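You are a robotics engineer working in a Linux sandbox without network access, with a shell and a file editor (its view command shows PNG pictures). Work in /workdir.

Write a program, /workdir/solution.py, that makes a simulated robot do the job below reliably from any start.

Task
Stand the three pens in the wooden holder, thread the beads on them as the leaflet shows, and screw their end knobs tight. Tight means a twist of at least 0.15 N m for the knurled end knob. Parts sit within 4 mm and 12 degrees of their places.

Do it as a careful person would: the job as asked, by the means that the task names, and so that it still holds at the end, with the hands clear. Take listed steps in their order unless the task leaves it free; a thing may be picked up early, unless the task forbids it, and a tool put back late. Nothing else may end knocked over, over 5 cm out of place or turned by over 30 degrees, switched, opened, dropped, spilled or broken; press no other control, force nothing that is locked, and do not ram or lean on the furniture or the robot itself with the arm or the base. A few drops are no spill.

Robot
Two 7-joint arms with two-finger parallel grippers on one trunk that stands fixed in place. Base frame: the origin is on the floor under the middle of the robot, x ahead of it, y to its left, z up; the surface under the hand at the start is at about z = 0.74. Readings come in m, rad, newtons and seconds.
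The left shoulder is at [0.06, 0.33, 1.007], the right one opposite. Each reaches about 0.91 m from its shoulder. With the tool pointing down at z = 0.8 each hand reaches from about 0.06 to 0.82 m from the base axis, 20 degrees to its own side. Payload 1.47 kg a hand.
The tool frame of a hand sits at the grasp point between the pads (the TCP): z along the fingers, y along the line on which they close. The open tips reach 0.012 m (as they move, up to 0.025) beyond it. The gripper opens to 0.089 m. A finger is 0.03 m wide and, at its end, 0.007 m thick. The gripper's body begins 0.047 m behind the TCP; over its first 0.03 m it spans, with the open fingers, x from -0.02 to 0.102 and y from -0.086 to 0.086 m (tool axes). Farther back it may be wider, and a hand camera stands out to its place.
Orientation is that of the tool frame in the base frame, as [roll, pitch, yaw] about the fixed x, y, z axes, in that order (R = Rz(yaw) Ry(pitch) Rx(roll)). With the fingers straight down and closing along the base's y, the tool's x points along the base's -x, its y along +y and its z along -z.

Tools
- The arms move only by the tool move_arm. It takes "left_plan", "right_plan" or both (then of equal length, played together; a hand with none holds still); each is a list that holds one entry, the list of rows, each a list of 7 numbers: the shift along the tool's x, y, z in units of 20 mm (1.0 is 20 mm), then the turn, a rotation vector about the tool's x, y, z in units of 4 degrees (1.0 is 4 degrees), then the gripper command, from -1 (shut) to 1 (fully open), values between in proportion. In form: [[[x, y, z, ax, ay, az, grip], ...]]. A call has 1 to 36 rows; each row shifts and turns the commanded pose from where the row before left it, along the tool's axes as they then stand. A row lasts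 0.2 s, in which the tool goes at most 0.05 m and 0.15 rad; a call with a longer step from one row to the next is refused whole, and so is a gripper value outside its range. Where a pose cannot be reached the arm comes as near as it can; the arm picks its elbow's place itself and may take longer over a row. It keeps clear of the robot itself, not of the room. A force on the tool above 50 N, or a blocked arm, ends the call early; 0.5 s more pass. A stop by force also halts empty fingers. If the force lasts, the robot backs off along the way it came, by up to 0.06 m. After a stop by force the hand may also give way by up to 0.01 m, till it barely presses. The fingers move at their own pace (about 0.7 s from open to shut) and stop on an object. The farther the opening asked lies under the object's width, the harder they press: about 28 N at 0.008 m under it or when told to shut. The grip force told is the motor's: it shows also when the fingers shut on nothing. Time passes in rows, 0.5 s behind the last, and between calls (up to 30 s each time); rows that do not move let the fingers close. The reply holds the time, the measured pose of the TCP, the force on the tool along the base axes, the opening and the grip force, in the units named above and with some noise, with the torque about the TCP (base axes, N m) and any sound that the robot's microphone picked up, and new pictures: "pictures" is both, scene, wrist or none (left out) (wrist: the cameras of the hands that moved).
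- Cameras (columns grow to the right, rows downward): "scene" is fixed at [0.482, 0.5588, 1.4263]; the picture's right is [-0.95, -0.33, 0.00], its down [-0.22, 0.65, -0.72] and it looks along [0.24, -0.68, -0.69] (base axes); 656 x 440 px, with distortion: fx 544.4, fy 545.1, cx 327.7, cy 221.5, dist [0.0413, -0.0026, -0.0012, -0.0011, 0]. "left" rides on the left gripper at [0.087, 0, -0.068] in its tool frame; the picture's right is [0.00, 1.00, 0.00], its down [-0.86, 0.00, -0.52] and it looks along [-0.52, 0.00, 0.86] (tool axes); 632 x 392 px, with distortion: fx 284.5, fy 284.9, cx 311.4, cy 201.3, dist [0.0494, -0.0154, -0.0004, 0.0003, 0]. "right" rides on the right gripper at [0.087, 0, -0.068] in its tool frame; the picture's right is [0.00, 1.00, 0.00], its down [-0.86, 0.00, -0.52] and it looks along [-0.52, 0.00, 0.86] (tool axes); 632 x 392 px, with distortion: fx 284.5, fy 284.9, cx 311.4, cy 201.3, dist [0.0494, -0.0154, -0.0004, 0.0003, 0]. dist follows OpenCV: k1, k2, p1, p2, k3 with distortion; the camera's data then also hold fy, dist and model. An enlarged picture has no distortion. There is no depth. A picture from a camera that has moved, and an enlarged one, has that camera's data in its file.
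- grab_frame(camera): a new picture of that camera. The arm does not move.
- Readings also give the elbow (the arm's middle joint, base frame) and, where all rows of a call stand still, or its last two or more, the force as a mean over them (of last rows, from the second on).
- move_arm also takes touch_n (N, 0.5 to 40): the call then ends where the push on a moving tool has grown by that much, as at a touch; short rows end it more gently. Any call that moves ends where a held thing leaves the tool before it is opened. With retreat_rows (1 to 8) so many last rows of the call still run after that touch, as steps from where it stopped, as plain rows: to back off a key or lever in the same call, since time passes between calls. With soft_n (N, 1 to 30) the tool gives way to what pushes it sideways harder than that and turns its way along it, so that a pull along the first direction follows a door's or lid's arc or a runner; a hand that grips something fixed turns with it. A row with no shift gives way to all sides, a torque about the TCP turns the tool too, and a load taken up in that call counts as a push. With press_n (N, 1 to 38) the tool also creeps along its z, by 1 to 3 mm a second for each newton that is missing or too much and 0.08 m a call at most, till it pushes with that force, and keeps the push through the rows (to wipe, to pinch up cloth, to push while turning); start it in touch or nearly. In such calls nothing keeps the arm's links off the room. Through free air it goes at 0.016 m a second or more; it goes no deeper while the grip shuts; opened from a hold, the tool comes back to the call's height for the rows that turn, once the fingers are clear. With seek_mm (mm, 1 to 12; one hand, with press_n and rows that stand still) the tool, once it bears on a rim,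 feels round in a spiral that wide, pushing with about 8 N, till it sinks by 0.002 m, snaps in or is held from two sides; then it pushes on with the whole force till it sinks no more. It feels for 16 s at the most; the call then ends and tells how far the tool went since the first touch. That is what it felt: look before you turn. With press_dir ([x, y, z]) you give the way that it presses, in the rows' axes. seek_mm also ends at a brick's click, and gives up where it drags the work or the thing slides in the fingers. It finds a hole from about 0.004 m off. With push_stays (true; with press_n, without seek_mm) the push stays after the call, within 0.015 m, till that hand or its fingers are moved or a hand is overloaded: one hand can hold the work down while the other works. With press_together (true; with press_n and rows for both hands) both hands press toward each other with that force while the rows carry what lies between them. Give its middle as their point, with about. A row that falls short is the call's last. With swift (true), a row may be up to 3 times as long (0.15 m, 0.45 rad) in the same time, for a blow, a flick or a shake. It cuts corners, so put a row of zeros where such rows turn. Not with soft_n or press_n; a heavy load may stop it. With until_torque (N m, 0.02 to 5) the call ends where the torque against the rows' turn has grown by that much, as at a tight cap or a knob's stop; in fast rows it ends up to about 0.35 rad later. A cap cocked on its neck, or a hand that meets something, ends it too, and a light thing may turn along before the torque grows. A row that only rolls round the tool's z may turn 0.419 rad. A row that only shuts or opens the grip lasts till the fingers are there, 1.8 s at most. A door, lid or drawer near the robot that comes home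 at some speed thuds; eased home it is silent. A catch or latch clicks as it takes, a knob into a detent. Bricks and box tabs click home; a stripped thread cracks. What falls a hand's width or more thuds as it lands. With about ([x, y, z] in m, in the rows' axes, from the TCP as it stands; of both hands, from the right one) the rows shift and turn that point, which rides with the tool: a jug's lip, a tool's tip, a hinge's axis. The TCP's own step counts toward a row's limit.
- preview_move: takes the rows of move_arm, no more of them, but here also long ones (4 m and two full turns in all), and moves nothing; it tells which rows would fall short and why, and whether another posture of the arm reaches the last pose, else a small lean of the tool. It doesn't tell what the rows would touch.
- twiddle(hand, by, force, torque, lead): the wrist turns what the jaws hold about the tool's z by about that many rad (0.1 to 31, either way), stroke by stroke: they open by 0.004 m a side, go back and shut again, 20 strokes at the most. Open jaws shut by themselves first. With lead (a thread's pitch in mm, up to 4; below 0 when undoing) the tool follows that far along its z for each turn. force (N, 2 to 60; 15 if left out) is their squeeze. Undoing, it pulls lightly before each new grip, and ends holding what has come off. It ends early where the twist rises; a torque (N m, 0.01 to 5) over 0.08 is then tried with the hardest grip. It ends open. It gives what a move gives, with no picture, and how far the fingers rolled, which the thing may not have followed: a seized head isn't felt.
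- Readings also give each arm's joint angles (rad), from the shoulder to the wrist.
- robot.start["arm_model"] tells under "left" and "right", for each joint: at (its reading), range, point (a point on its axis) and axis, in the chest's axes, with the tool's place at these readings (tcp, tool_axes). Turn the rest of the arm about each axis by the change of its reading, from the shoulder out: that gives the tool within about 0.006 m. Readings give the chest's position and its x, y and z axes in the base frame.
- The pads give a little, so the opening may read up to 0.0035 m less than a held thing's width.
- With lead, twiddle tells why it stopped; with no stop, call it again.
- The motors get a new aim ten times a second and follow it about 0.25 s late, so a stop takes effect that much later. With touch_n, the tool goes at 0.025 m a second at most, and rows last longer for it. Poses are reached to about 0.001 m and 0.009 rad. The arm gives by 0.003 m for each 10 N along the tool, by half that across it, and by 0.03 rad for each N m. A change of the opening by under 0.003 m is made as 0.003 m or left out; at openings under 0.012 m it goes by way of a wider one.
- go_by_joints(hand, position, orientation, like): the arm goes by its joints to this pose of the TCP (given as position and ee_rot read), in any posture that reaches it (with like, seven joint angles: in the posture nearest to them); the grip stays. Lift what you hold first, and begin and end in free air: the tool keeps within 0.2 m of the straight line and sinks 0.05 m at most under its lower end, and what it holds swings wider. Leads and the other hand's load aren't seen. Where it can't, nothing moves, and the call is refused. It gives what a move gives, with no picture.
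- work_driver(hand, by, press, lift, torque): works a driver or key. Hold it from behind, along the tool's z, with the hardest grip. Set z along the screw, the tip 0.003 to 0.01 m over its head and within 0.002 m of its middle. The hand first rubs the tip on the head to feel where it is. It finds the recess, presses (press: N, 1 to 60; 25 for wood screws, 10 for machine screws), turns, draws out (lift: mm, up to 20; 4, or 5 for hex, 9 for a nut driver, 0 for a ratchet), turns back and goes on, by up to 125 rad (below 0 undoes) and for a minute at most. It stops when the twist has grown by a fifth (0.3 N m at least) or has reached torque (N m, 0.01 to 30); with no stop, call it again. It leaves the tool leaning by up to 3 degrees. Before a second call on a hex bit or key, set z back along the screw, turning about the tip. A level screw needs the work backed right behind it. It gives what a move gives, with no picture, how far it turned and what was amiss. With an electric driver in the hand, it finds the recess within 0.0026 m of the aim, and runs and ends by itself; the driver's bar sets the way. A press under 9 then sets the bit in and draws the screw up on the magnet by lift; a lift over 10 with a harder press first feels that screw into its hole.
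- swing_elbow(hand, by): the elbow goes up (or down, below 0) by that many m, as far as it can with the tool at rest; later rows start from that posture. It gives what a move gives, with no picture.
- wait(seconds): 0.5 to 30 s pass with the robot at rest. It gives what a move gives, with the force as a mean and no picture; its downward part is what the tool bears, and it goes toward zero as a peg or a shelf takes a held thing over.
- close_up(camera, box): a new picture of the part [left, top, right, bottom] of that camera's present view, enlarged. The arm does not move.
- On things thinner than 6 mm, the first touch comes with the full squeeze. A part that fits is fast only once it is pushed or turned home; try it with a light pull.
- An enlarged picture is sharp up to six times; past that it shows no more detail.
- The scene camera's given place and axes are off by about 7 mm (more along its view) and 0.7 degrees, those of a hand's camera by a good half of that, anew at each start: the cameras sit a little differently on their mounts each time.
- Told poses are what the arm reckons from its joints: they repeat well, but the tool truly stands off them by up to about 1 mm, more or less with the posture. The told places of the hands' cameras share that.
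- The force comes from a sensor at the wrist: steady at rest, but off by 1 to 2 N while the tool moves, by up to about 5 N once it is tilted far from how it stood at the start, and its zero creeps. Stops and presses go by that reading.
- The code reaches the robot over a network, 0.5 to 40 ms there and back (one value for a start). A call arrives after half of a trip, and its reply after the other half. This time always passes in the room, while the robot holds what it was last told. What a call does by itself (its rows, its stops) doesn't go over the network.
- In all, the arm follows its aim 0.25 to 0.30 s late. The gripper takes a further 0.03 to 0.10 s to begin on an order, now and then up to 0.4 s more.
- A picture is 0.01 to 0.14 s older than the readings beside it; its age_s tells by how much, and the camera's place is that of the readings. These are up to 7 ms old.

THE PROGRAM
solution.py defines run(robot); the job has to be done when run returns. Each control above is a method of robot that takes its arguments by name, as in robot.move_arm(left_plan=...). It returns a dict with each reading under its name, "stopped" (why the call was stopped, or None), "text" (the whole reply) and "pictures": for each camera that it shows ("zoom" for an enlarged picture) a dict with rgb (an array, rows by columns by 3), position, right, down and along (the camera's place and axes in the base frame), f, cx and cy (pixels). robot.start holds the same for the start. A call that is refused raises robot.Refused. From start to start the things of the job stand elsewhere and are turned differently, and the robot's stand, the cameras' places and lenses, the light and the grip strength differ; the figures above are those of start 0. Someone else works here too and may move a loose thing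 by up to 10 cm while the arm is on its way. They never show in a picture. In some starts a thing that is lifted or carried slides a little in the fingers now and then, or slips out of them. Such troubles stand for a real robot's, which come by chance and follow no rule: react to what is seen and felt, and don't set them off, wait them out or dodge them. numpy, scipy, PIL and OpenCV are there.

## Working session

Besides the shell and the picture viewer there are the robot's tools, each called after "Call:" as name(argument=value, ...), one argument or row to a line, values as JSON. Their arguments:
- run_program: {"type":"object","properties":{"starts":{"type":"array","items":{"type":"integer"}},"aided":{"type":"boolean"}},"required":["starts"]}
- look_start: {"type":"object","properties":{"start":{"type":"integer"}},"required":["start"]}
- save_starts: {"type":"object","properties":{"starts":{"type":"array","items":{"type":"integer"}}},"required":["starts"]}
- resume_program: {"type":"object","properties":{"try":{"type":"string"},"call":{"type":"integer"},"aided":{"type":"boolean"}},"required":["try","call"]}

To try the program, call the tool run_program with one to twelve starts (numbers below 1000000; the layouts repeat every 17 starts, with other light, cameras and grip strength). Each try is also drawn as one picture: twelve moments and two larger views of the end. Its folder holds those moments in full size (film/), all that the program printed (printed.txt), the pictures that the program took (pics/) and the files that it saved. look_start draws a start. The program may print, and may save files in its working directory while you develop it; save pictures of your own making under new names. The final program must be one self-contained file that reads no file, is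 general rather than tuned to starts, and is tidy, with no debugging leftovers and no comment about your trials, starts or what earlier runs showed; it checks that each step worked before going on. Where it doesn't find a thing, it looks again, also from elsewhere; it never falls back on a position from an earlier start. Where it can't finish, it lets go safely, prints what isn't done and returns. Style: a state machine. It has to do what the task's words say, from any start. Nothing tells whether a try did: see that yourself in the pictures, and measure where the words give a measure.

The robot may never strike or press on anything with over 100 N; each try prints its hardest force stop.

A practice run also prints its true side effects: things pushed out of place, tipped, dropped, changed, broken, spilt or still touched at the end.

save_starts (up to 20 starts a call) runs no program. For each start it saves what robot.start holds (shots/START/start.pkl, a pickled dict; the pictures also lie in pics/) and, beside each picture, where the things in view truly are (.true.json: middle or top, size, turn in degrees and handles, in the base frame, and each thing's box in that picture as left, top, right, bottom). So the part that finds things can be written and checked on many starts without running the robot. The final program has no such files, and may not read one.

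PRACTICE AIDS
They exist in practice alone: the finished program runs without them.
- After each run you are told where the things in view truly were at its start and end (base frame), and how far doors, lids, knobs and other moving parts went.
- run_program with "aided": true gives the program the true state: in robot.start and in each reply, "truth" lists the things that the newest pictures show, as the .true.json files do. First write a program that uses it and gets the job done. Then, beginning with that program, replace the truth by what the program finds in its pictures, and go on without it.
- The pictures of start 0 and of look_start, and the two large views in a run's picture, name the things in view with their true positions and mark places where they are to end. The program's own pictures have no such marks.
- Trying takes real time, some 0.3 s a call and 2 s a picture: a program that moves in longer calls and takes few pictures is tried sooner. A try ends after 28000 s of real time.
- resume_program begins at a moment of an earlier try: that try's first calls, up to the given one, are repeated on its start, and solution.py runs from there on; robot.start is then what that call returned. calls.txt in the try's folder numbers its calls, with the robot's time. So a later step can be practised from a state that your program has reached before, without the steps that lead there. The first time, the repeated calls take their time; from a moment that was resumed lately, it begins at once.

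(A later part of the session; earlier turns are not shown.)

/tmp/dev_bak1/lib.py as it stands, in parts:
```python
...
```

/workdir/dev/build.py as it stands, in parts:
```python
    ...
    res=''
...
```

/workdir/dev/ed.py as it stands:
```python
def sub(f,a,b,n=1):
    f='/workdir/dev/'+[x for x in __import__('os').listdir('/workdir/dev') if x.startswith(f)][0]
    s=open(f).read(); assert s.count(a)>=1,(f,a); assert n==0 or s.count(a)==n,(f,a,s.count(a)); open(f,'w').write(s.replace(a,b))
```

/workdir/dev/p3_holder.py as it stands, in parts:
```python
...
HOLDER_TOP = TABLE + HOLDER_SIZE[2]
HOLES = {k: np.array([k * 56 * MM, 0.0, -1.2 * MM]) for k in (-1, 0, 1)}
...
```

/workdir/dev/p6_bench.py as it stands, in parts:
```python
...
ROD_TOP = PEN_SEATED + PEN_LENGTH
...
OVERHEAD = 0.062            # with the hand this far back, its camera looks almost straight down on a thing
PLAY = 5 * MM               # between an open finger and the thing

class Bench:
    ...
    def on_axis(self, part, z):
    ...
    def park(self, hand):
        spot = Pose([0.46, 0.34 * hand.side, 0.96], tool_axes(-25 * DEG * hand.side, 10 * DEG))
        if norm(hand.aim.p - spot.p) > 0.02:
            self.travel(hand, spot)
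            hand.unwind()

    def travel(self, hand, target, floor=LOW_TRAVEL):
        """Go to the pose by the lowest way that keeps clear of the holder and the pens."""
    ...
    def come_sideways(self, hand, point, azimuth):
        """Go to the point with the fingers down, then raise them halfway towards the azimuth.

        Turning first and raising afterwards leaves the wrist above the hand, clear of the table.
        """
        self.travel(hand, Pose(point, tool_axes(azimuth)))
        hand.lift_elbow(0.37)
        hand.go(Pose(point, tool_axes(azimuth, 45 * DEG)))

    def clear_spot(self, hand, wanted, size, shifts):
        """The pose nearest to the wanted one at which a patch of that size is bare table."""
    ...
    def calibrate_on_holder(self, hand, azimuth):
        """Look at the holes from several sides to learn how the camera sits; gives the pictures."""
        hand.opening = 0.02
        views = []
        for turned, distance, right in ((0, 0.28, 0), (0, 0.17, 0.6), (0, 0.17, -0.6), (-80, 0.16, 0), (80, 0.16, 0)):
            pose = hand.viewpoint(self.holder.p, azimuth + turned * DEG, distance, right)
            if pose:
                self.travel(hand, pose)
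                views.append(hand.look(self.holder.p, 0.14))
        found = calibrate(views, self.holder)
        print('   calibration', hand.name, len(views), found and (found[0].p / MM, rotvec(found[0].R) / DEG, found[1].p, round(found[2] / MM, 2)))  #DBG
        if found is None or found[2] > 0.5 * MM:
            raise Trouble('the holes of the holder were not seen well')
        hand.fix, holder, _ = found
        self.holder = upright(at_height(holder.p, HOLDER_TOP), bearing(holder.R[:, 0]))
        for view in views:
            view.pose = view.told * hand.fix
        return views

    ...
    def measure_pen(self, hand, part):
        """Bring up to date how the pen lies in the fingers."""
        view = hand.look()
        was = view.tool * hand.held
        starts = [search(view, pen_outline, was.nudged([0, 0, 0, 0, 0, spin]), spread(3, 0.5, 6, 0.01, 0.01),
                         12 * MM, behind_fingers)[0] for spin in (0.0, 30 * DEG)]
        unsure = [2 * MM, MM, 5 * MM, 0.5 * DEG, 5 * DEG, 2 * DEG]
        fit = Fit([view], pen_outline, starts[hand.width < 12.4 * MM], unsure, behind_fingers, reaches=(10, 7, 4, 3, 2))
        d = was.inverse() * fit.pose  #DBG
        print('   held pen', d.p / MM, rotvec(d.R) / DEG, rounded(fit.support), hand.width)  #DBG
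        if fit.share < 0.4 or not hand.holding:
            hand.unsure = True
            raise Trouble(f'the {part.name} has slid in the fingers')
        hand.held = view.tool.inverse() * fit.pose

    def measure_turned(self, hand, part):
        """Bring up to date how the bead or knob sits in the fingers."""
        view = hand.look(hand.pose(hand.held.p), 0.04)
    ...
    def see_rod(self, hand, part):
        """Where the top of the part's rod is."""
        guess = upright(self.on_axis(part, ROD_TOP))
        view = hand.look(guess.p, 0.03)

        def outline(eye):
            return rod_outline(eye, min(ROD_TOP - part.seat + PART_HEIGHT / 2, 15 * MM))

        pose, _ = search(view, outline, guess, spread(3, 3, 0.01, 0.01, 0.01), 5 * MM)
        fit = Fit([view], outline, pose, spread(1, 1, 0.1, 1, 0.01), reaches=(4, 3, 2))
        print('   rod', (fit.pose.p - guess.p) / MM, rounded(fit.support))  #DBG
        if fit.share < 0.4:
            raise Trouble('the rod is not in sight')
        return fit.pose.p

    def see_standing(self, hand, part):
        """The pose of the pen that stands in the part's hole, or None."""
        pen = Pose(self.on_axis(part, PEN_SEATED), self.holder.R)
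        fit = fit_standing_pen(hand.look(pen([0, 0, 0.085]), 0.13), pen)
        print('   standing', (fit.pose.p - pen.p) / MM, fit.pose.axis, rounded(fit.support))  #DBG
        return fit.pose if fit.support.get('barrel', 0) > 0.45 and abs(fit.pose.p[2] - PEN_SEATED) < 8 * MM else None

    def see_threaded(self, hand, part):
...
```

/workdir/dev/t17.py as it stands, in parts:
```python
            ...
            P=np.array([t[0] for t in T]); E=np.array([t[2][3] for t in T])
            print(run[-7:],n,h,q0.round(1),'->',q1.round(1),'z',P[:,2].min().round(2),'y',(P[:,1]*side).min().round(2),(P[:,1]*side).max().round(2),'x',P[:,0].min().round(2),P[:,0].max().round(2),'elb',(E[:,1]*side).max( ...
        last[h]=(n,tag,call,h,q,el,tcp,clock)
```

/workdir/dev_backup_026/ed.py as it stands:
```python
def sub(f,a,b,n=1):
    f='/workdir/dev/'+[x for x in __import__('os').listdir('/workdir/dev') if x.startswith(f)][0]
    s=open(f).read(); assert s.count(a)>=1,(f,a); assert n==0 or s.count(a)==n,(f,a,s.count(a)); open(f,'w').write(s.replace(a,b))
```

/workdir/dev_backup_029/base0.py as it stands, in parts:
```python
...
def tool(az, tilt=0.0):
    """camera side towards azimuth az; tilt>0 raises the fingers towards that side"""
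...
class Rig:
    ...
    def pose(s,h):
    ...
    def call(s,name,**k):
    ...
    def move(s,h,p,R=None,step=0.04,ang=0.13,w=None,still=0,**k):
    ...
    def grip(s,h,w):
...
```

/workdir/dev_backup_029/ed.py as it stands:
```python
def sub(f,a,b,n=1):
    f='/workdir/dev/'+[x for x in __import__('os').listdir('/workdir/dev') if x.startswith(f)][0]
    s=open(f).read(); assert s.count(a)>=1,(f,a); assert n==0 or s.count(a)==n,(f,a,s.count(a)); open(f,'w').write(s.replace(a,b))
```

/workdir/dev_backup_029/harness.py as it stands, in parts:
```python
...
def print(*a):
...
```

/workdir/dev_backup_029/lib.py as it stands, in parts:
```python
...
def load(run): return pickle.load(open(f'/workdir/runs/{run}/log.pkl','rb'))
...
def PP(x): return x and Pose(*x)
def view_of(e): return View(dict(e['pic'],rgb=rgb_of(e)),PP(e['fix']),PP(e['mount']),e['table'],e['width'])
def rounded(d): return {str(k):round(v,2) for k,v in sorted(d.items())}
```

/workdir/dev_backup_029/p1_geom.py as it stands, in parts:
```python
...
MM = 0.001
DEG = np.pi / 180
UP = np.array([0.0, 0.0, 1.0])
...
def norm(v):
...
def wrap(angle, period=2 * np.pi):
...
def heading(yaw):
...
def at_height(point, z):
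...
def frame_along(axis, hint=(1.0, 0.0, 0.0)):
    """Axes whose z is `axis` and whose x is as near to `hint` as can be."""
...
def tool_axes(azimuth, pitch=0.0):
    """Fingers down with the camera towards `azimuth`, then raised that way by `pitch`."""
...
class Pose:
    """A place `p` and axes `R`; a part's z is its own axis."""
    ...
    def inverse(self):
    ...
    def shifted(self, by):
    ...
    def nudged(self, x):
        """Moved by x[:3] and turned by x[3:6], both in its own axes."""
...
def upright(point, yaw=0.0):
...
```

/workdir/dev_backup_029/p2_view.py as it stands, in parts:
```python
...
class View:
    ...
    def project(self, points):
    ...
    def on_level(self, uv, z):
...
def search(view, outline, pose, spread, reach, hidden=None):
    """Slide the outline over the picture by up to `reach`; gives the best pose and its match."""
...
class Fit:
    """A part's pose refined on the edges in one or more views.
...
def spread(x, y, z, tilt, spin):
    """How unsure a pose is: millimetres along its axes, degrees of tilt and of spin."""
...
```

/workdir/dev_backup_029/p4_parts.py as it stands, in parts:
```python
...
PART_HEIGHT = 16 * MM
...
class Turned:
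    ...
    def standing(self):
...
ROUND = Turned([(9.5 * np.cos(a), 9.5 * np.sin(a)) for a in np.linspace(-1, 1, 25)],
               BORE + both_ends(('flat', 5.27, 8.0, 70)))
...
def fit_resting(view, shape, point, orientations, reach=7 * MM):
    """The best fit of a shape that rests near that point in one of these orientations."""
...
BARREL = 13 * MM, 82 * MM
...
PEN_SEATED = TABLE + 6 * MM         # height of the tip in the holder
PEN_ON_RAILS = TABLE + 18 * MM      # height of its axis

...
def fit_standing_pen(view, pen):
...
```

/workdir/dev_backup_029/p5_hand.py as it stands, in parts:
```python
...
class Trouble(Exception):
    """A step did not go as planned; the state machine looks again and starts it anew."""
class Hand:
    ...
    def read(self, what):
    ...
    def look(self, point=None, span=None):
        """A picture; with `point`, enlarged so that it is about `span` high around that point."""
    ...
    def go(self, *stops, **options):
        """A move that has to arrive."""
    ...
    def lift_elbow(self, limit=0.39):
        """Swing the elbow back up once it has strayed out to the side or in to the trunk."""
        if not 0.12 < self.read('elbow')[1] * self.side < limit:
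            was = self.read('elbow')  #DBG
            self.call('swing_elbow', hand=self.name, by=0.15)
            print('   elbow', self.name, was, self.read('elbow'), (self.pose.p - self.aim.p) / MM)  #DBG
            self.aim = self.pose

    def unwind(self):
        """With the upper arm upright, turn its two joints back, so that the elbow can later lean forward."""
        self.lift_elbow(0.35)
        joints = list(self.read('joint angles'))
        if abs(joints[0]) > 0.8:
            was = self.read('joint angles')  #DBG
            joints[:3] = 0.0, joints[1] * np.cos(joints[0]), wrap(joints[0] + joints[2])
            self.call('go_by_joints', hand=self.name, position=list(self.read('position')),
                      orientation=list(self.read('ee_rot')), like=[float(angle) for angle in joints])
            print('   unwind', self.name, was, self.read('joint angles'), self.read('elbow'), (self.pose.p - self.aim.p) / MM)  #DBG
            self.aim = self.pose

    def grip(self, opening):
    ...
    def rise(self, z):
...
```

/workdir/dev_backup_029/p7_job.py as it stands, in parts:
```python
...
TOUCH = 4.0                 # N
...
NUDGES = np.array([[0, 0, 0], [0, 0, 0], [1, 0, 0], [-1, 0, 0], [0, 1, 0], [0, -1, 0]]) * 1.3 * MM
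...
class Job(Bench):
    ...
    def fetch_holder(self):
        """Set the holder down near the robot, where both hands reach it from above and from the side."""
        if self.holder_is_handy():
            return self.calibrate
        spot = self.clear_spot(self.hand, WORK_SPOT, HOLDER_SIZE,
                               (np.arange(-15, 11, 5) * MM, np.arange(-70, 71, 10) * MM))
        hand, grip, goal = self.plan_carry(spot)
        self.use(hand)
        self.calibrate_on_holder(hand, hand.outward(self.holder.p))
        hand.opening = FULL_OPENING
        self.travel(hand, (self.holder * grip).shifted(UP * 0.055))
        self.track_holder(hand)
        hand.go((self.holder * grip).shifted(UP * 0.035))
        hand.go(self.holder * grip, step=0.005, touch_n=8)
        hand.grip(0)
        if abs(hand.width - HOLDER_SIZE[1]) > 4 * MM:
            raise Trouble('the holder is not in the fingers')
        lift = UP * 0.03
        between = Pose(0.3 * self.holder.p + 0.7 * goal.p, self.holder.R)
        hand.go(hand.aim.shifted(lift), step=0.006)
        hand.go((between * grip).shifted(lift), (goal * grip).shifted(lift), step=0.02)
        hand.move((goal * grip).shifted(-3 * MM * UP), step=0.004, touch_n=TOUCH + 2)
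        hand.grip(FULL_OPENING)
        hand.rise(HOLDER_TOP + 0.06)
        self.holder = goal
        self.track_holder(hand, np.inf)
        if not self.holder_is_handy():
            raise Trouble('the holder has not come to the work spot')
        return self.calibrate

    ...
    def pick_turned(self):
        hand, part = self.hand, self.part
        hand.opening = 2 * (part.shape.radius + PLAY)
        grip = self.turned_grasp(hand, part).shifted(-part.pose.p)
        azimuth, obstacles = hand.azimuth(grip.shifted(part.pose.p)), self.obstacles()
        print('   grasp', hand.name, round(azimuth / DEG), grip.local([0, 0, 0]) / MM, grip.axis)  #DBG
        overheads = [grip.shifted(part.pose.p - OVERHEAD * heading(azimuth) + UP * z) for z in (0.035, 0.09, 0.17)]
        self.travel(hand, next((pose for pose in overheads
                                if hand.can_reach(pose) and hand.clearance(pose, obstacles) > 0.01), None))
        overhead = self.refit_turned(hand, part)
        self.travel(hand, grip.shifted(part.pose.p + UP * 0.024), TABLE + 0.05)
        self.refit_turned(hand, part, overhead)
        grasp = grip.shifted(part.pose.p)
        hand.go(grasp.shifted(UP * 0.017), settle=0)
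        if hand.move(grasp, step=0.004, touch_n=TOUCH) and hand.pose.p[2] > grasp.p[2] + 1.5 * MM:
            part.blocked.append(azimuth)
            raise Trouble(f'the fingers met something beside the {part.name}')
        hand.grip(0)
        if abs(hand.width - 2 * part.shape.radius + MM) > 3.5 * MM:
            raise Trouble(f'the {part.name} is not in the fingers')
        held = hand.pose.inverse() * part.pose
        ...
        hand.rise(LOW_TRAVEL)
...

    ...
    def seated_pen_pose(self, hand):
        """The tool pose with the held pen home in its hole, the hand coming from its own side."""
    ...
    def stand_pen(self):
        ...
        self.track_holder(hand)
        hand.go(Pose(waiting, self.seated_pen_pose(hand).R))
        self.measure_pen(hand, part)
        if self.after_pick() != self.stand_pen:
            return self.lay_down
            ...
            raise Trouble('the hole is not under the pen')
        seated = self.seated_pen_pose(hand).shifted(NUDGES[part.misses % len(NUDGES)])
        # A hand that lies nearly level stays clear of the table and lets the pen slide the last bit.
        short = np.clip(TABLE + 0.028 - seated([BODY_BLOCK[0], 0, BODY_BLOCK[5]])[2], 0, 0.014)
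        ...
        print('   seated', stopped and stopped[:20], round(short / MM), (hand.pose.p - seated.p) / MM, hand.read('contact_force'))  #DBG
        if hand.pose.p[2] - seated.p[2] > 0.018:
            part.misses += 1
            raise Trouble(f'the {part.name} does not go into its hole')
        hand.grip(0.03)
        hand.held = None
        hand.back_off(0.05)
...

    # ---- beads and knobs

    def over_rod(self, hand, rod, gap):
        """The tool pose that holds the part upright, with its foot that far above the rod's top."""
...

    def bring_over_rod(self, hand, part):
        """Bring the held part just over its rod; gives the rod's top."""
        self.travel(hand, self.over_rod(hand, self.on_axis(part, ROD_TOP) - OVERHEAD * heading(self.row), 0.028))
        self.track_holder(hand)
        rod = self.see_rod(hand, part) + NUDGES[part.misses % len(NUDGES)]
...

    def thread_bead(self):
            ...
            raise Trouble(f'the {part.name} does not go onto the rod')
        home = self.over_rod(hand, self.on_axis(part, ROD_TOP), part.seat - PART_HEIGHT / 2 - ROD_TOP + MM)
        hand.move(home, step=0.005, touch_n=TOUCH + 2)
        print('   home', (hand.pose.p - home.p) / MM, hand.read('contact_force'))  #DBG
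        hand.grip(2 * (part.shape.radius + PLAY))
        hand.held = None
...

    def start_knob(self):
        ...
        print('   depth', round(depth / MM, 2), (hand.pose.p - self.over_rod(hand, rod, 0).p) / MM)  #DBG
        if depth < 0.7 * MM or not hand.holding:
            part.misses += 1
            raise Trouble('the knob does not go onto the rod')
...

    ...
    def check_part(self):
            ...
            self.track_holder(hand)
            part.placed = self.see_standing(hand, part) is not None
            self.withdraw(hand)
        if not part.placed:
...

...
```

```bash
cd /workdir && sed -i 's/np.arccos(-t\[1\]\[2,2\])/np.arccos(min(1,-t[1][2,2]))/' dev/t17.py && python dev/t17.py | tail -22 | cut -c1-190
```

```text
_start8 554 left [-0.3 -0.   1.   2.   0.   1.2  2.5] -> [ 0.  -0.1  0.   2.1  0.1  1.  -0.4] z 0.99 y 0.02 0.3 x 0.42 0.55 elb 0.33 tilt 10
_start8 559 right [ 0.8 -0.  -0.2  2.  -0.   1.2 -1.2] -> [ 0.  -0.1  0.   2.1  0.1  1.  -0.4] z 0.99 y 0.06 0.3 x 0.44 0.55 elb 0.33 tilt 10
_start8 584 left [-0.2  0.1  0.8  1.9 -0.1  1.2 -2.2] -> [ 0.  -0.1  0.   2.1  0.1  1.  -0.4] z 0.98 y 0.04 0.3 x 0.47 0.55 elb 0.33 tilt 10
_start8 647 left [-1.3 -0.5  1.7  1.8  0.5  1.3  1.4] -> [ 0.  -0.1  0.   2.1  0.1  1.  -0.4] z 0.99 y 0.04 0.3 x 0.47 0.55 elb 0.33 tilt 16
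_start8 652 right [ 0.8  0.2 -0.3  1.8  0.1  1.2 -1.3] -> [ 0.  -0.1  0.   2.1  0.1  1.  -0.4] z 0.99 y 0.05 0.3 x 0.5 0.55 elb 0.33 tilt 10
start11 11 left [ 0.1 -0.2  0.2  2.3 -0.2  0.6  0.4] -> [ 0.  -0.1  0.   2.1  0.1  1.  -0.4] z 0.99 y 0.2 0.3 x 0.54 0.55 elb 0.33 tilt 25
start11 16 right [ 0.1 -0.1  0.8  2.  -0.1  1.   0.9] -> [ 0.  -0.1  0.   2.1  0.1  1.  -0.4] z 0.99 y -0.02 0.3 x 0.39 0.55 elb 0.33 tilt 10
start11 46 left [ 0.5 -0.2  0.2  2.1  0.   1.2 -0.5] -> [ 0.  -0.1  0.   2.1  0.1  1.  -0.4] z 0.99 y 0.06 0.3 x 0.39 0.55 elb 0.33 tilt 10
start11 57 right [-0.3 -0.   1.   2.   0.   1.2 -1. ] -> [ 0.  -0.1  0.   2.1  0.1  1.  -0.4] z 0.99 y 0.03 0.3 x 0.42 0.55 elb 0.33 tilt 10
start11 200 left [-1.6 -0.7  1.6  1.7  0.7  1.4 -1.9] -> [ 0.  -0.1  0.   2.1  0.1  1.  -0.4] z 0.99 y 0.15 0.3 x 0.53 0.55 elb 0.33 tilt 19
start11 209 right [-0.5  0.2  0.7  1.9 -0.3  0.8  0.3] -> [ 0.  -0.1  0.   2.1  0.1  1.  -0.4] z 0.98 y 0.22 0.3 x 0.55 0.64 elb 0.34 tilt 20
start11 217 left [-0.6  0.2  0.8  1.9 -0.3  0.8  0.3] -> [ 0.  -0.1  0.   2.1  0.1  1.  -0.4] z 0.98 y 0.23 0.3 x 0.55 0.64 elb 0.35 tilt 20
start11 221 right [-0.5 -0.5  0.9  2.3  0.4  1.1 -0.1] -> [ 0.  -0.1  0.   2.1  0.1  1.  -0.4] z 0.99 y 0.14 0.3 x 0.42 0.55 elb 0.33 tilt 12
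start11 224 left [-0.6 -0.6  1.   2.3  0.5  1.2 -0.2] -> [ 0.  -0.1  0.   2.1  0.1  1.  -0.4] z 0.99 y 0.14 0.3 x 0.42 0.55 elb 0.33 tilt 13
start11 434 right [-1.1  0.2  2.   2.1 -0.2  1.2  0.7] -> [ 0.  -0.1  0.   2.1  0.1  1.  -0.4] z 0.93 y -0.0 0.3 x 0.36 0.55 elb 0.35 tilt 10
start11 438 right [-1.8  0.4  2.4  2.3 -0.3  1.1  0.5] -> [ 0.  -0.1  0.   2.1  0.1  1.  -0.4] z 0.88 y 0.12 0.3 x 0.4 0.55 elb 0.42 tilt 10
start11 442 right [-2.1  0.4  2.6  2.4 -0.3  1.1  0.3] -> [ 0.  -0.1  0.   2.1  0.1  1.  -0.4] z 0.88 y 0.17 0.3 x 0.41 0.55 elb 0.41 tilt 11
start11 446 right [-2.4  0.5  2.6  2.4 -0.2  1.  -0. ] -> [ 0.  -0.1  0.   2.1  0.1  1.  -0.4] z 0.87 y 0.25 0.3 x 0.44 0.55 elb 0.42 tilt 12
start11 473 left [ 0.1  0.1  0.6  1.9 -0.1  1.2 -2.2] -> [ 0.  -0.1  0.   2.1  0.1  1.  -0.4] z 0.99 y 0.03 0.3 x 0.47 0.55 elb 0.33 tilt 10
start11 548 left [-0.4  0.2  1.1  1.8 -0.2  1.2  2.4] -> [ 0.  -0.1  0.   2.1  0.1  1.  -0.4] z 0.97 y 0.03 0.3 x 0.47 0.55 elb 0.33 tilt 10
start11 553 right [ 0.4  0.1  0.2  1.8 -0.   1.2 -1.2] -> [ 0.  -0.1  0.   2.1  0.1  1.  -0.4] z 0.99 y 0.05 0.3 x 0.49 0.55 elb 0.33 tilt 10
start11 577 left [-0.7  0.4  1.7  2.  -0.5  1.3 -1.8] -> [ 0.  -0.1  0.   2.1  0.1  1.  -0.4] z 0.91 y 0.02 0.3 x 0.42 0.55 elb 0.37 tilt 10
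```

```bash
cd /workdir && python - <<'E'
exec(open('dev/ed.py').read())
# hand
sub('p5','''        if not 0.12 < self.read('elbow')[1] * self.side < limit:
''','''        if not 0.12 < self.read('elbow')[1] * self.side < limit:
''')
sub('p5','''        self.lift_elbow(0.35)
        joints = list(self.read('joint angles'))
        if abs(joints[0]) > 0.8:
            was = self.read('joint angles')  #DBG
            joints[:3] = 0.0, joints[1] * np.cos(joints[0]), wrap(joints[0] + joints[2])
            self.call('go_by_joints', hand=self.name, position=list(self.read('position')),
                      orientation=list(self.read('ee_rot')), like=[float(angle) for angle in joints])
            print('   unwind', self.name, was, self.read('joint angles'), self.read('elbow'), (self.pose.p - self.aim.p) / MM)  #DBG
            self.aim = self.pose
''','''        self.lift_elbow(0.375)
        joints = list(self.read('joint angles'))
        if abs(joints[0]) > 0.9:
            joints[:3] = 0.0, joints[1] * np.cos(joints[0]), wrap(joints[0] + joints[2])
            self.swing_to(self.pose, joints)

    def swing_to(self, pose, joints):
        """Go to the pose by the joints, in the posture nearest to these; tells whether there was a way."""
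        was = self.read('joint angles')  #DBG
        try:
            self.call('go_by_joints', hand=self.name, position=pose.p.tolist(), like=[float(angle) for angle in joints],
                      orientation=Rotation.from_matrix(pose.R).as_euler('xyz').tolist())
        except Trouble:
            print('   swing refused', self.name, was)  #DBG
            return False
        print('   swing', self.name, np.round(was, 1), np.round(self.read('joint angles'), 1), self.read('elbow'), (self.pose.p - pose.p) / MM)  #DBG
        self.aim = self.pose
        return norm(self.aim.p - pose.p) < 0.01
''')
sub('p6','''        spot = Pose([0.46, 0.34 * hand.side, 0.96], tool_axes(-25 * DEG * hand.side, 10 * DEG))
        if norm(hand.aim.p - spot.p) > 0.02:
            self.travel(hand, spot)
            hand.unwind()
''','''        """Bring the hand aside by its joints, which keeps the elbow from swinging out."""
        spot = Pose([0.55, 0.3 * hand.side, 0.99], tool_axes(-25 * DEG * hand.side, 10 * DEG))
        if norm(hand.aim.p - spot.p) > 0.02:
            hand.rise(spot.p[2])
            hand.unwind()
            if not hand.swing_to(spot, PARKED_JOINTS):
                self.travel(hand, spot)
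''')
sub('p6','''PLAY = 5 * MM  ''','''PARKED_JOINTS = (0.0, -0.1, 0.0, 2.1, 0.0, 1.0, -0.4)
PLAY = 5 * MM  ''')
sub('p6','''        hand.go(Pose(point, tool_axes(azimuth, 45 * DEG)))
''','''        hand.go(Pose(point, tool_axes(azimuth, 45 * DEG)))
        hand.lift_elbow(0.41)
''')
# pen
sub('p6','''        starts = [search(view, pen_outline, was.nudged([0, 0, 0, 0, 0, spin]), spread(3, 0.5, 6, 0.01, 0.01),
                         12 * MM, behind_fingers)[0] for spin in (0.0, 30 * DEG)]
        unsure = [2 * MM, MM, 5 * MM, 0.5 * DEG, 5 * DEG, 2 * DEG]
        fit = Fit([view], pen_outline, starts[hand.width < 12.4 * MM], unsure, behind_fingers, reaches=(10, 7, 4, 3, 2))
''','''        rolled = np.interp(hand.width / MM, (12.0, 12.9, 13.4), (30, 20, 0)) * DEG
        start, _ = search(view, pen_outline, was * upright([0, 0, 0], rolled), spread(3, 0.5, 6, 0.01, 0.01), 12 * MM,
                          behind_fingers)
        unsure = [2 * MM, MM, 5 * MM, 0.5 * DEG, 5 * DEG, 2 * DEG]
        fit = Fit([view], pen_outline, start, unsure, behind_fingers, reaches=(10, 7, 4, 3, 2))
''')
sub('p6','''        hand.held = view.tool.inverse() * fit.pose

    def measure_turned''','''        held = view.tool.inverse() * fit.pose
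        hand.held = Pose(held.p, frame_along(held.axis, [0, 0, -1]))

    def measure_turned''')
sub('p6','''        pose, _ = search(view, outline, guess, spread(3, 3, 0.01, 0.01, 0.01), 5 * MM)
''','''        pose, _ = search(view, outline, guess, spread(3, 3, 0.01, 0.01, 0.01), 7 * MM)
''')
sub('p6','''        if fit.share < 0.4:
            raise Trouble('the rod is not in sight')
        return fit.pose.p
''','''        if fit.share < 0.66:
            raise Trouble('the rod is not in sight')
        return fit.pose.p

    def off_the_beads(self, hand, part):
        """How far the held knob is from the axis of the bead beneath it."""
        beneath = at_height(hand.pose(hand.held.p), part.seat - PART_HEIGHT)
        view = hand.look(beneath, 0.045)
        fit = fit_resting(view, ROUND, beneath, ROUND.standing(), 6 * MM)
        print('   beneath', (view.on_level(view.project(fit.pose.p), beneath[2]) - beneath) / MM, rounded(fit.support))  #DBG
        return norm(view.on_level(view.project(fit.pose.p), beneath[2]) - beneath)
''')
sub('p6','''        """The pose of the pen that stands in the part's hole, or None."""
        pen = Pose(self.on_axis(part, PEN_SEATED), self.holder.R)
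        fit = fit_standing_pen(hand.look(pen([0, 0, 0.085]), 0.13), pen)
        print('   standing', (fit.pose.p - pen.p) / MM, fit.pose.axis, rounded(fit.support))  #DBG
        return fit.pose if fit.support.get('barrel', 0) > 0.45 and abs(fit.pose.p[2] - PEN_SEATED) < 8 * MM else None
''','''        """Whether a pen stands home in the part's hole, and not on its rim."""
        pen = Pose(self.on_axis(part, PEN_SEATED), self.holder.R)
        view = hand.look(pen([0, 0, 0.085]), 0.13)
        home, caught = (fit_standing_pen(view, pen.shifted(UP * z)) for z in (0.0, ON_RIM))
        print('   standing', (home.pose.p - pen.p) / MM, rounded(home.support), (caught.pose.p - pen.p) / MM, rounded(caught.support))  #DBG
        return (home.share > 0.45 and home.support.get('collar', 0) > caught.support.get('collar', 0)
                and abs(home.pose.p[2] - PEN_SEATED) < 8 * MM)
''')
sub('p4','''PEN_ON_RAILS =''','''ON_RIM = HOLDER_TOP - PEN_SEATED - BARREL[0]      # how much higher it is with the barrel on the hole's rim
PEN_ON_RAILS =''')
sub('p7','''        hand.go(Pose(waiting, self.seated_pen_pose(hand).R))
''','''        hand.go(Pose(waiting, self.seated_pen_pose(hand).R))
        hand.lift_elbow(0.42)
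''')
sub('p7','''        seated = self.seated_pen_pose(hand).shifted(NUDGES[part.misses % len(NUDGES)])
''','''        seated = self.seated_pen_pose(hand)
''')
sub('p7','''touch_n=TOUCH + 2)
        print('   seated',''','''touch_n=TOUCH)
        print('   seated',''')
sub('p7','''        if hand.pose.p[2] - seated.p[2] > 0.018:
            part.misses += 1
            raise Trouble(f'the {part.name} does not go into its hole')
        hand.grip(0.03)
''','''        height = hand.pose.p[2] - seated.p[2]
        if height > ON_RIM + 6 * MM or (height > short + 2 * MM and not self.rock_pen(hand, part)):
            raise Trouble(f'the {part.name} does not go into its hole')
        hand.grip(0.03)
''')
sub('p7','''    # ---- beads and knobs
''','''    def rock_pen(self, hand, part):
        """With the barrel caught on the hole's rim, hold the pen loosely and circle till it slides home."""
        middle = hand.aim
        hand.grip(0.017)
        for radius in np.array([3, 4, 3, 4, 5]) * MM:
            hand.go(*[middle.shifted(radius * heading(k * np.pi / 4)) for k in range(9)], middle)
            if self.see_standing(hand, part):
                return True
        hand.grip(0)
        return False

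    # ---- beads and knobs
''')
sub('p7','''            part.placed = self.see_standing(hand, part) is not None
''','''            part.placed = self.see_standing(hand, part)
''')
# beads, knobs
sub('p7','''        self.travel(hand, self.over_rod(hand, self.on_axis(part, ROD_TOP) - OVERHEAD * heading(self.row), 0.028))
''','''        aside = 7 * NUDGES[self.troubles % len(NUDGES)] - OVERHEAD * heading(self.row)
        self.travel(hand, self.over_rod(hand, self.on_axis(part, ROD_TOP) + aside, 0.028))
''')
sub('p7','''        home = self.over_rod(hand, self.on_axis(part, ROD_TOP), part.seat - PART_HEIGHT / 2 - ROD_TOP + MM)
        hand.move(home, step=0.005, touch_n=TOUCH + 2)
        print('   home', (hand.pose.p - home.p) / MM, hand.read('contact_force'))  #DBG
''','''        home = self.over_rod(hand, self.on_axis(part, ROD_TOP), part.seat - PART_HEIGHT / 2 - ROD_TOP)
        touched = (hand.move(home.shifted(2 * MM * UP), step=0.005, settle=0, touch_n=TOUCH + 2)
                   or hand.move(home.shifted(-5 * MM * UP), step=0.0015, touch_n=TOUCH))
        print('   home', touched and touched[:20], (hand.pose.p - home.p) / MM, hand.read('contact_force'))  #DBG
        if not touched and hand.holding:
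            raise Trouble(f'there is no pen under the {part.name}')
''')
sub('p7','''        if depth < 0.7 * MM or not hand.holding:
''','''        if not (0.5 * MM < depth < 5 * MM and hand.holding and self.off_the_beads(hand, part) < 3 * MM):
''')
sub('p7','''            self.travel(hand, pose)
            part.pose, part.view''','''            self.travel(hand, pose)
            hand.unwind()
            part.pose, part.view''')
E
python dev/build.py dev && python - <<'E'
exec(open('/workdir/dev/lib.py').read())
# standing check on pictures with the pen high in the fingers and with it home between loose fingers
for run,idx in (('027_start0',(26,36,46,62)),('027_start12',(24,32)),('027_start13',(26,30,46)),('027_start11',(26,)),('028_start11',(-1,))):
    d=load(run)
    for i in idx:
        e=d['log'][i]; v=view_of(e); H=PP(e['holder'])
        if i<0: pen=Pose(at_height(H(HOLES[e['hole']]),PEN_SEATED),H.R)
        else: pen=Pose((v.tool*PP(e['held'])).p-UP*ON_RIM,H.R)
        a,b=[fit_standing_pen(v,pen.shifted(UP*z)) for z in (0,ON_RIM)]
        print(run,i,round(a.share,2),rounded(a.support),((a.pose.p-pen.p)/MM).round(),round(b.share,2),rounded(b.support),((b.pose.p-pen.p)/MM).round())
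for run in ('027_start4','027_start8','027_start11'):
    for e in load(run)['log']:
        if e['tag'].endswith('see_standing'):
            v=view_of(e); H=PP(e['holder']); pen=Pose(at_height(H(HOLES[e['hole']]),PEN_SEATED),H.R)
            a,b=[fit_standing_pen(v,pen.shifted(UP*z)) for z in (0,ON_RIM)]
            print(run,round(a.share,2),rounded(a.support),round(b.share,2),rounded(b.support))
E
```

```text
2041 lines
027_start0 26 0.48 {'barrel': 0.24, 'collar': 0.66, 'end': 0.39, 'rod': 0.63} [ 2.  0. -5.] 0.69 {'barrel': 0.77, 'collar': 0.93, 'cone': 0.46, 'end': 0.61, 'rod': 0.69} [-0.  0. 23.]
027_start0 36 0.47 {'barrel': 0.17, 'collar': 0.5, 'cone': 0.46, 'end': 0.47, 'rod': 0.76} [-1. -1.  5.] 0.72 {'barrel': 0.68, 'collar': 0.69, 'cone': 0.73, 'end': 0.71, 'rod': 0.77} [-0. -1. 23.]
027_start0 46 0.57 {'barrel': 0.19, 'collar': 0.43, 'cone': 0.58, 'end': 0.61, 'rod': 0.85} [-1. -3.  6.] 0.72 {'barrel': 0.83, 'collar': 0.71, 'cone': 0.46, 'end': 0.72, 'rod': 0.87} [-0. -0. 23.]
027_start0 62 0.53 {'barrel': 0.55, 'collar': 0.56, 'end': 0.37, 'rod': 0.61} [ 1. -0. -3.] 0.7 {'barrel': 0.64, 'collar': 0.84, 'cone': 0.49, 'end': 0.75, 'rod': 0.73} [-0.  0. 24.]
027_start12 24 0.44 {'barrel': 0.21, 'collar': 0.56, 'cone': 0.36, 'end': 0.3, 'rod': 0.72} [-1. -1.  5.] 0.68 {'barrel': 0.59, 'collar': 0.74, 'cone': 0.57, 'end': 0.64, 'rod': 0.82} [ 0. -1. 23.]
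027_start12 32 0.45 {'barrel': 0.23, 'collar': 0.33, 'cone': 0.25, 'end': 0.51, 'rod': 0.74} [-1. -3.  7.] 0.7 {'barrel': 0.61, 'collar': 0.76, 'cone': 0.56, 'end': 0.69, 'rod': 0.8} [ 0. -1. 23.]
027_start13 26 0.44 {'barrel': 0.19, 'collar': 0.56, 'end': 0.5, 'rod': 0.58} [ 0.  2. -4.] 0.73 {'barrel': 0.78, 'collar': 0.94, 'cone': 0.66, 'end': 0.45, 'rod': 0.93} [-0. -0. 23.]
027_start13 30 0.5 {'barrel': 0.26, 'collar': 0.38, 'end': 0.53, 'rod': 0.8} [ 0.  2. -4.] 0.75 {'barrel': 0.57, 'collar': 0.89, 'cone': 0.32, 'end': 0.81, 'rod': 0.96} [ 0.  0. 23.]
027_start13 46 0.48 {'barrel': 0.34, 'collar': 0.51, 'end': 0.53, 'rod': 0.64} [ 2.  1. -4.] 0.68 {'barrel': 0.58, 'collar': 0.81, 'cone': 0.65, 'end': 0.48, 'rod': 0.82} [ 0. -0. 23.]
027_start11 26 0.46 {'barrel': 0.44, 'collar': 0.52, 'end': 0.41, 'rod': 0.51} [ 1.  2. -4.] 0.76 {'barrel': 0.85, 'collar': 0.94, 'cone': 0.74, 'end': 0.58, 'rod': 0.78} [ 0.  1. 23.]
028_start11 -1 0.87 {'barrel': 0.94, 'collar': 0.86, 'end': 0.63, 'rod': 0.89} [-1. -0. -1.] 0.7 {'barrel': 0.85, 'collar': 0.3, 'end': 0.44, 'rod': 0.7} [-1. -0. 22.]
027_start4 0.91 {'barrel': 0.94, 'collar': 0.99, 'end': 0.64, 'rod': 0.96} 0.56 {'barrel': 0.66, 'collar': 0.28, 'end': 0.29, 'rod': 0.97}
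027_start4 0.82 {'barrel': 0.92, 'collar': 0.94, 'end': 0.24, 'rod': 0.9} 0.56 {'barrel': 0.68, 'collar': 0.24, 'end': 0.29, 'rod': 0.97}
027_start4 0.83 {'barrel': 0.89, 'collar': 0.89, 'end': 0.54, 'rod': 0.86} 0.59 {'barrel': 0.72, 'collar': 0.32, 'end': 0.44, 'rod': 0.42}
027_start8 0.89 {'barrel': 0.9, 'collar': 0.93, 'end': 0.69, 'rod': 0.97} 0.49 {'barrel': 0.6, 'collar': 0.17, 'end': 0.21, 'rod': 0.97}
027_start8 0.83 {'barrel': 0.93, 'collar': 0.9, 'end': 0.38, 'rod': 0.85} 0.54 {'barrel': 0.66, 'collar': 0.26, 'end': 0.16, 'rod': 0.98}
027_start8 0.82 {'barrel': 0.89, 'collar': 0.87, 'end': 0.43, 'rod': 0.93} 0.53 {'barrel': 0.65, 'collar': 0.19, 'end': 0.24, 'rod': 0.96}
027_start11 0.88 {'barrel': 0.98, 'collar': 0.9, 'end': 0.51, 'rod': 0.97} 0.55 {'barrel': 0.7, 'collar': 0.15, 'end': 0.26, 'rod': 1.0}
027_start11 0.81 {'barrel': 0.94, 'collar': 0.89, 'end': 0.38, 'rod': 0.75} 0.58 {'barrel': 0.71, 'collar': 0.26, 'end': 0.39, 'rod': 0.81}
027_start11 0.82 {'barrel': 0.93, 'collar': 0.92, 'end': 0.34, 'rod': 0.84} 0.59 {'barrel': 0.72, 'collar': 0.41, 'end': 0.28, 'rod': 0.49}
```

```bash
cd /workdir && python - <<'E'
exec(open('dev/ed.py').read())
sub('p6','''        return (home.share > 0.45 and home.support.get('collar', 0) > caught.support.get('collar', 0)
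                and abs(home.pose.p[2] - PEN_SEATED) < 8 * MM)
''','''        collar = home.support.get('collar', 0)
        return home.support.get('barrel', 0) > 0.55 and collar > max(0.55, caught.support.get('collar', 0))
''')
E
python dev/build.py dev
```

```text
2041 lines
```

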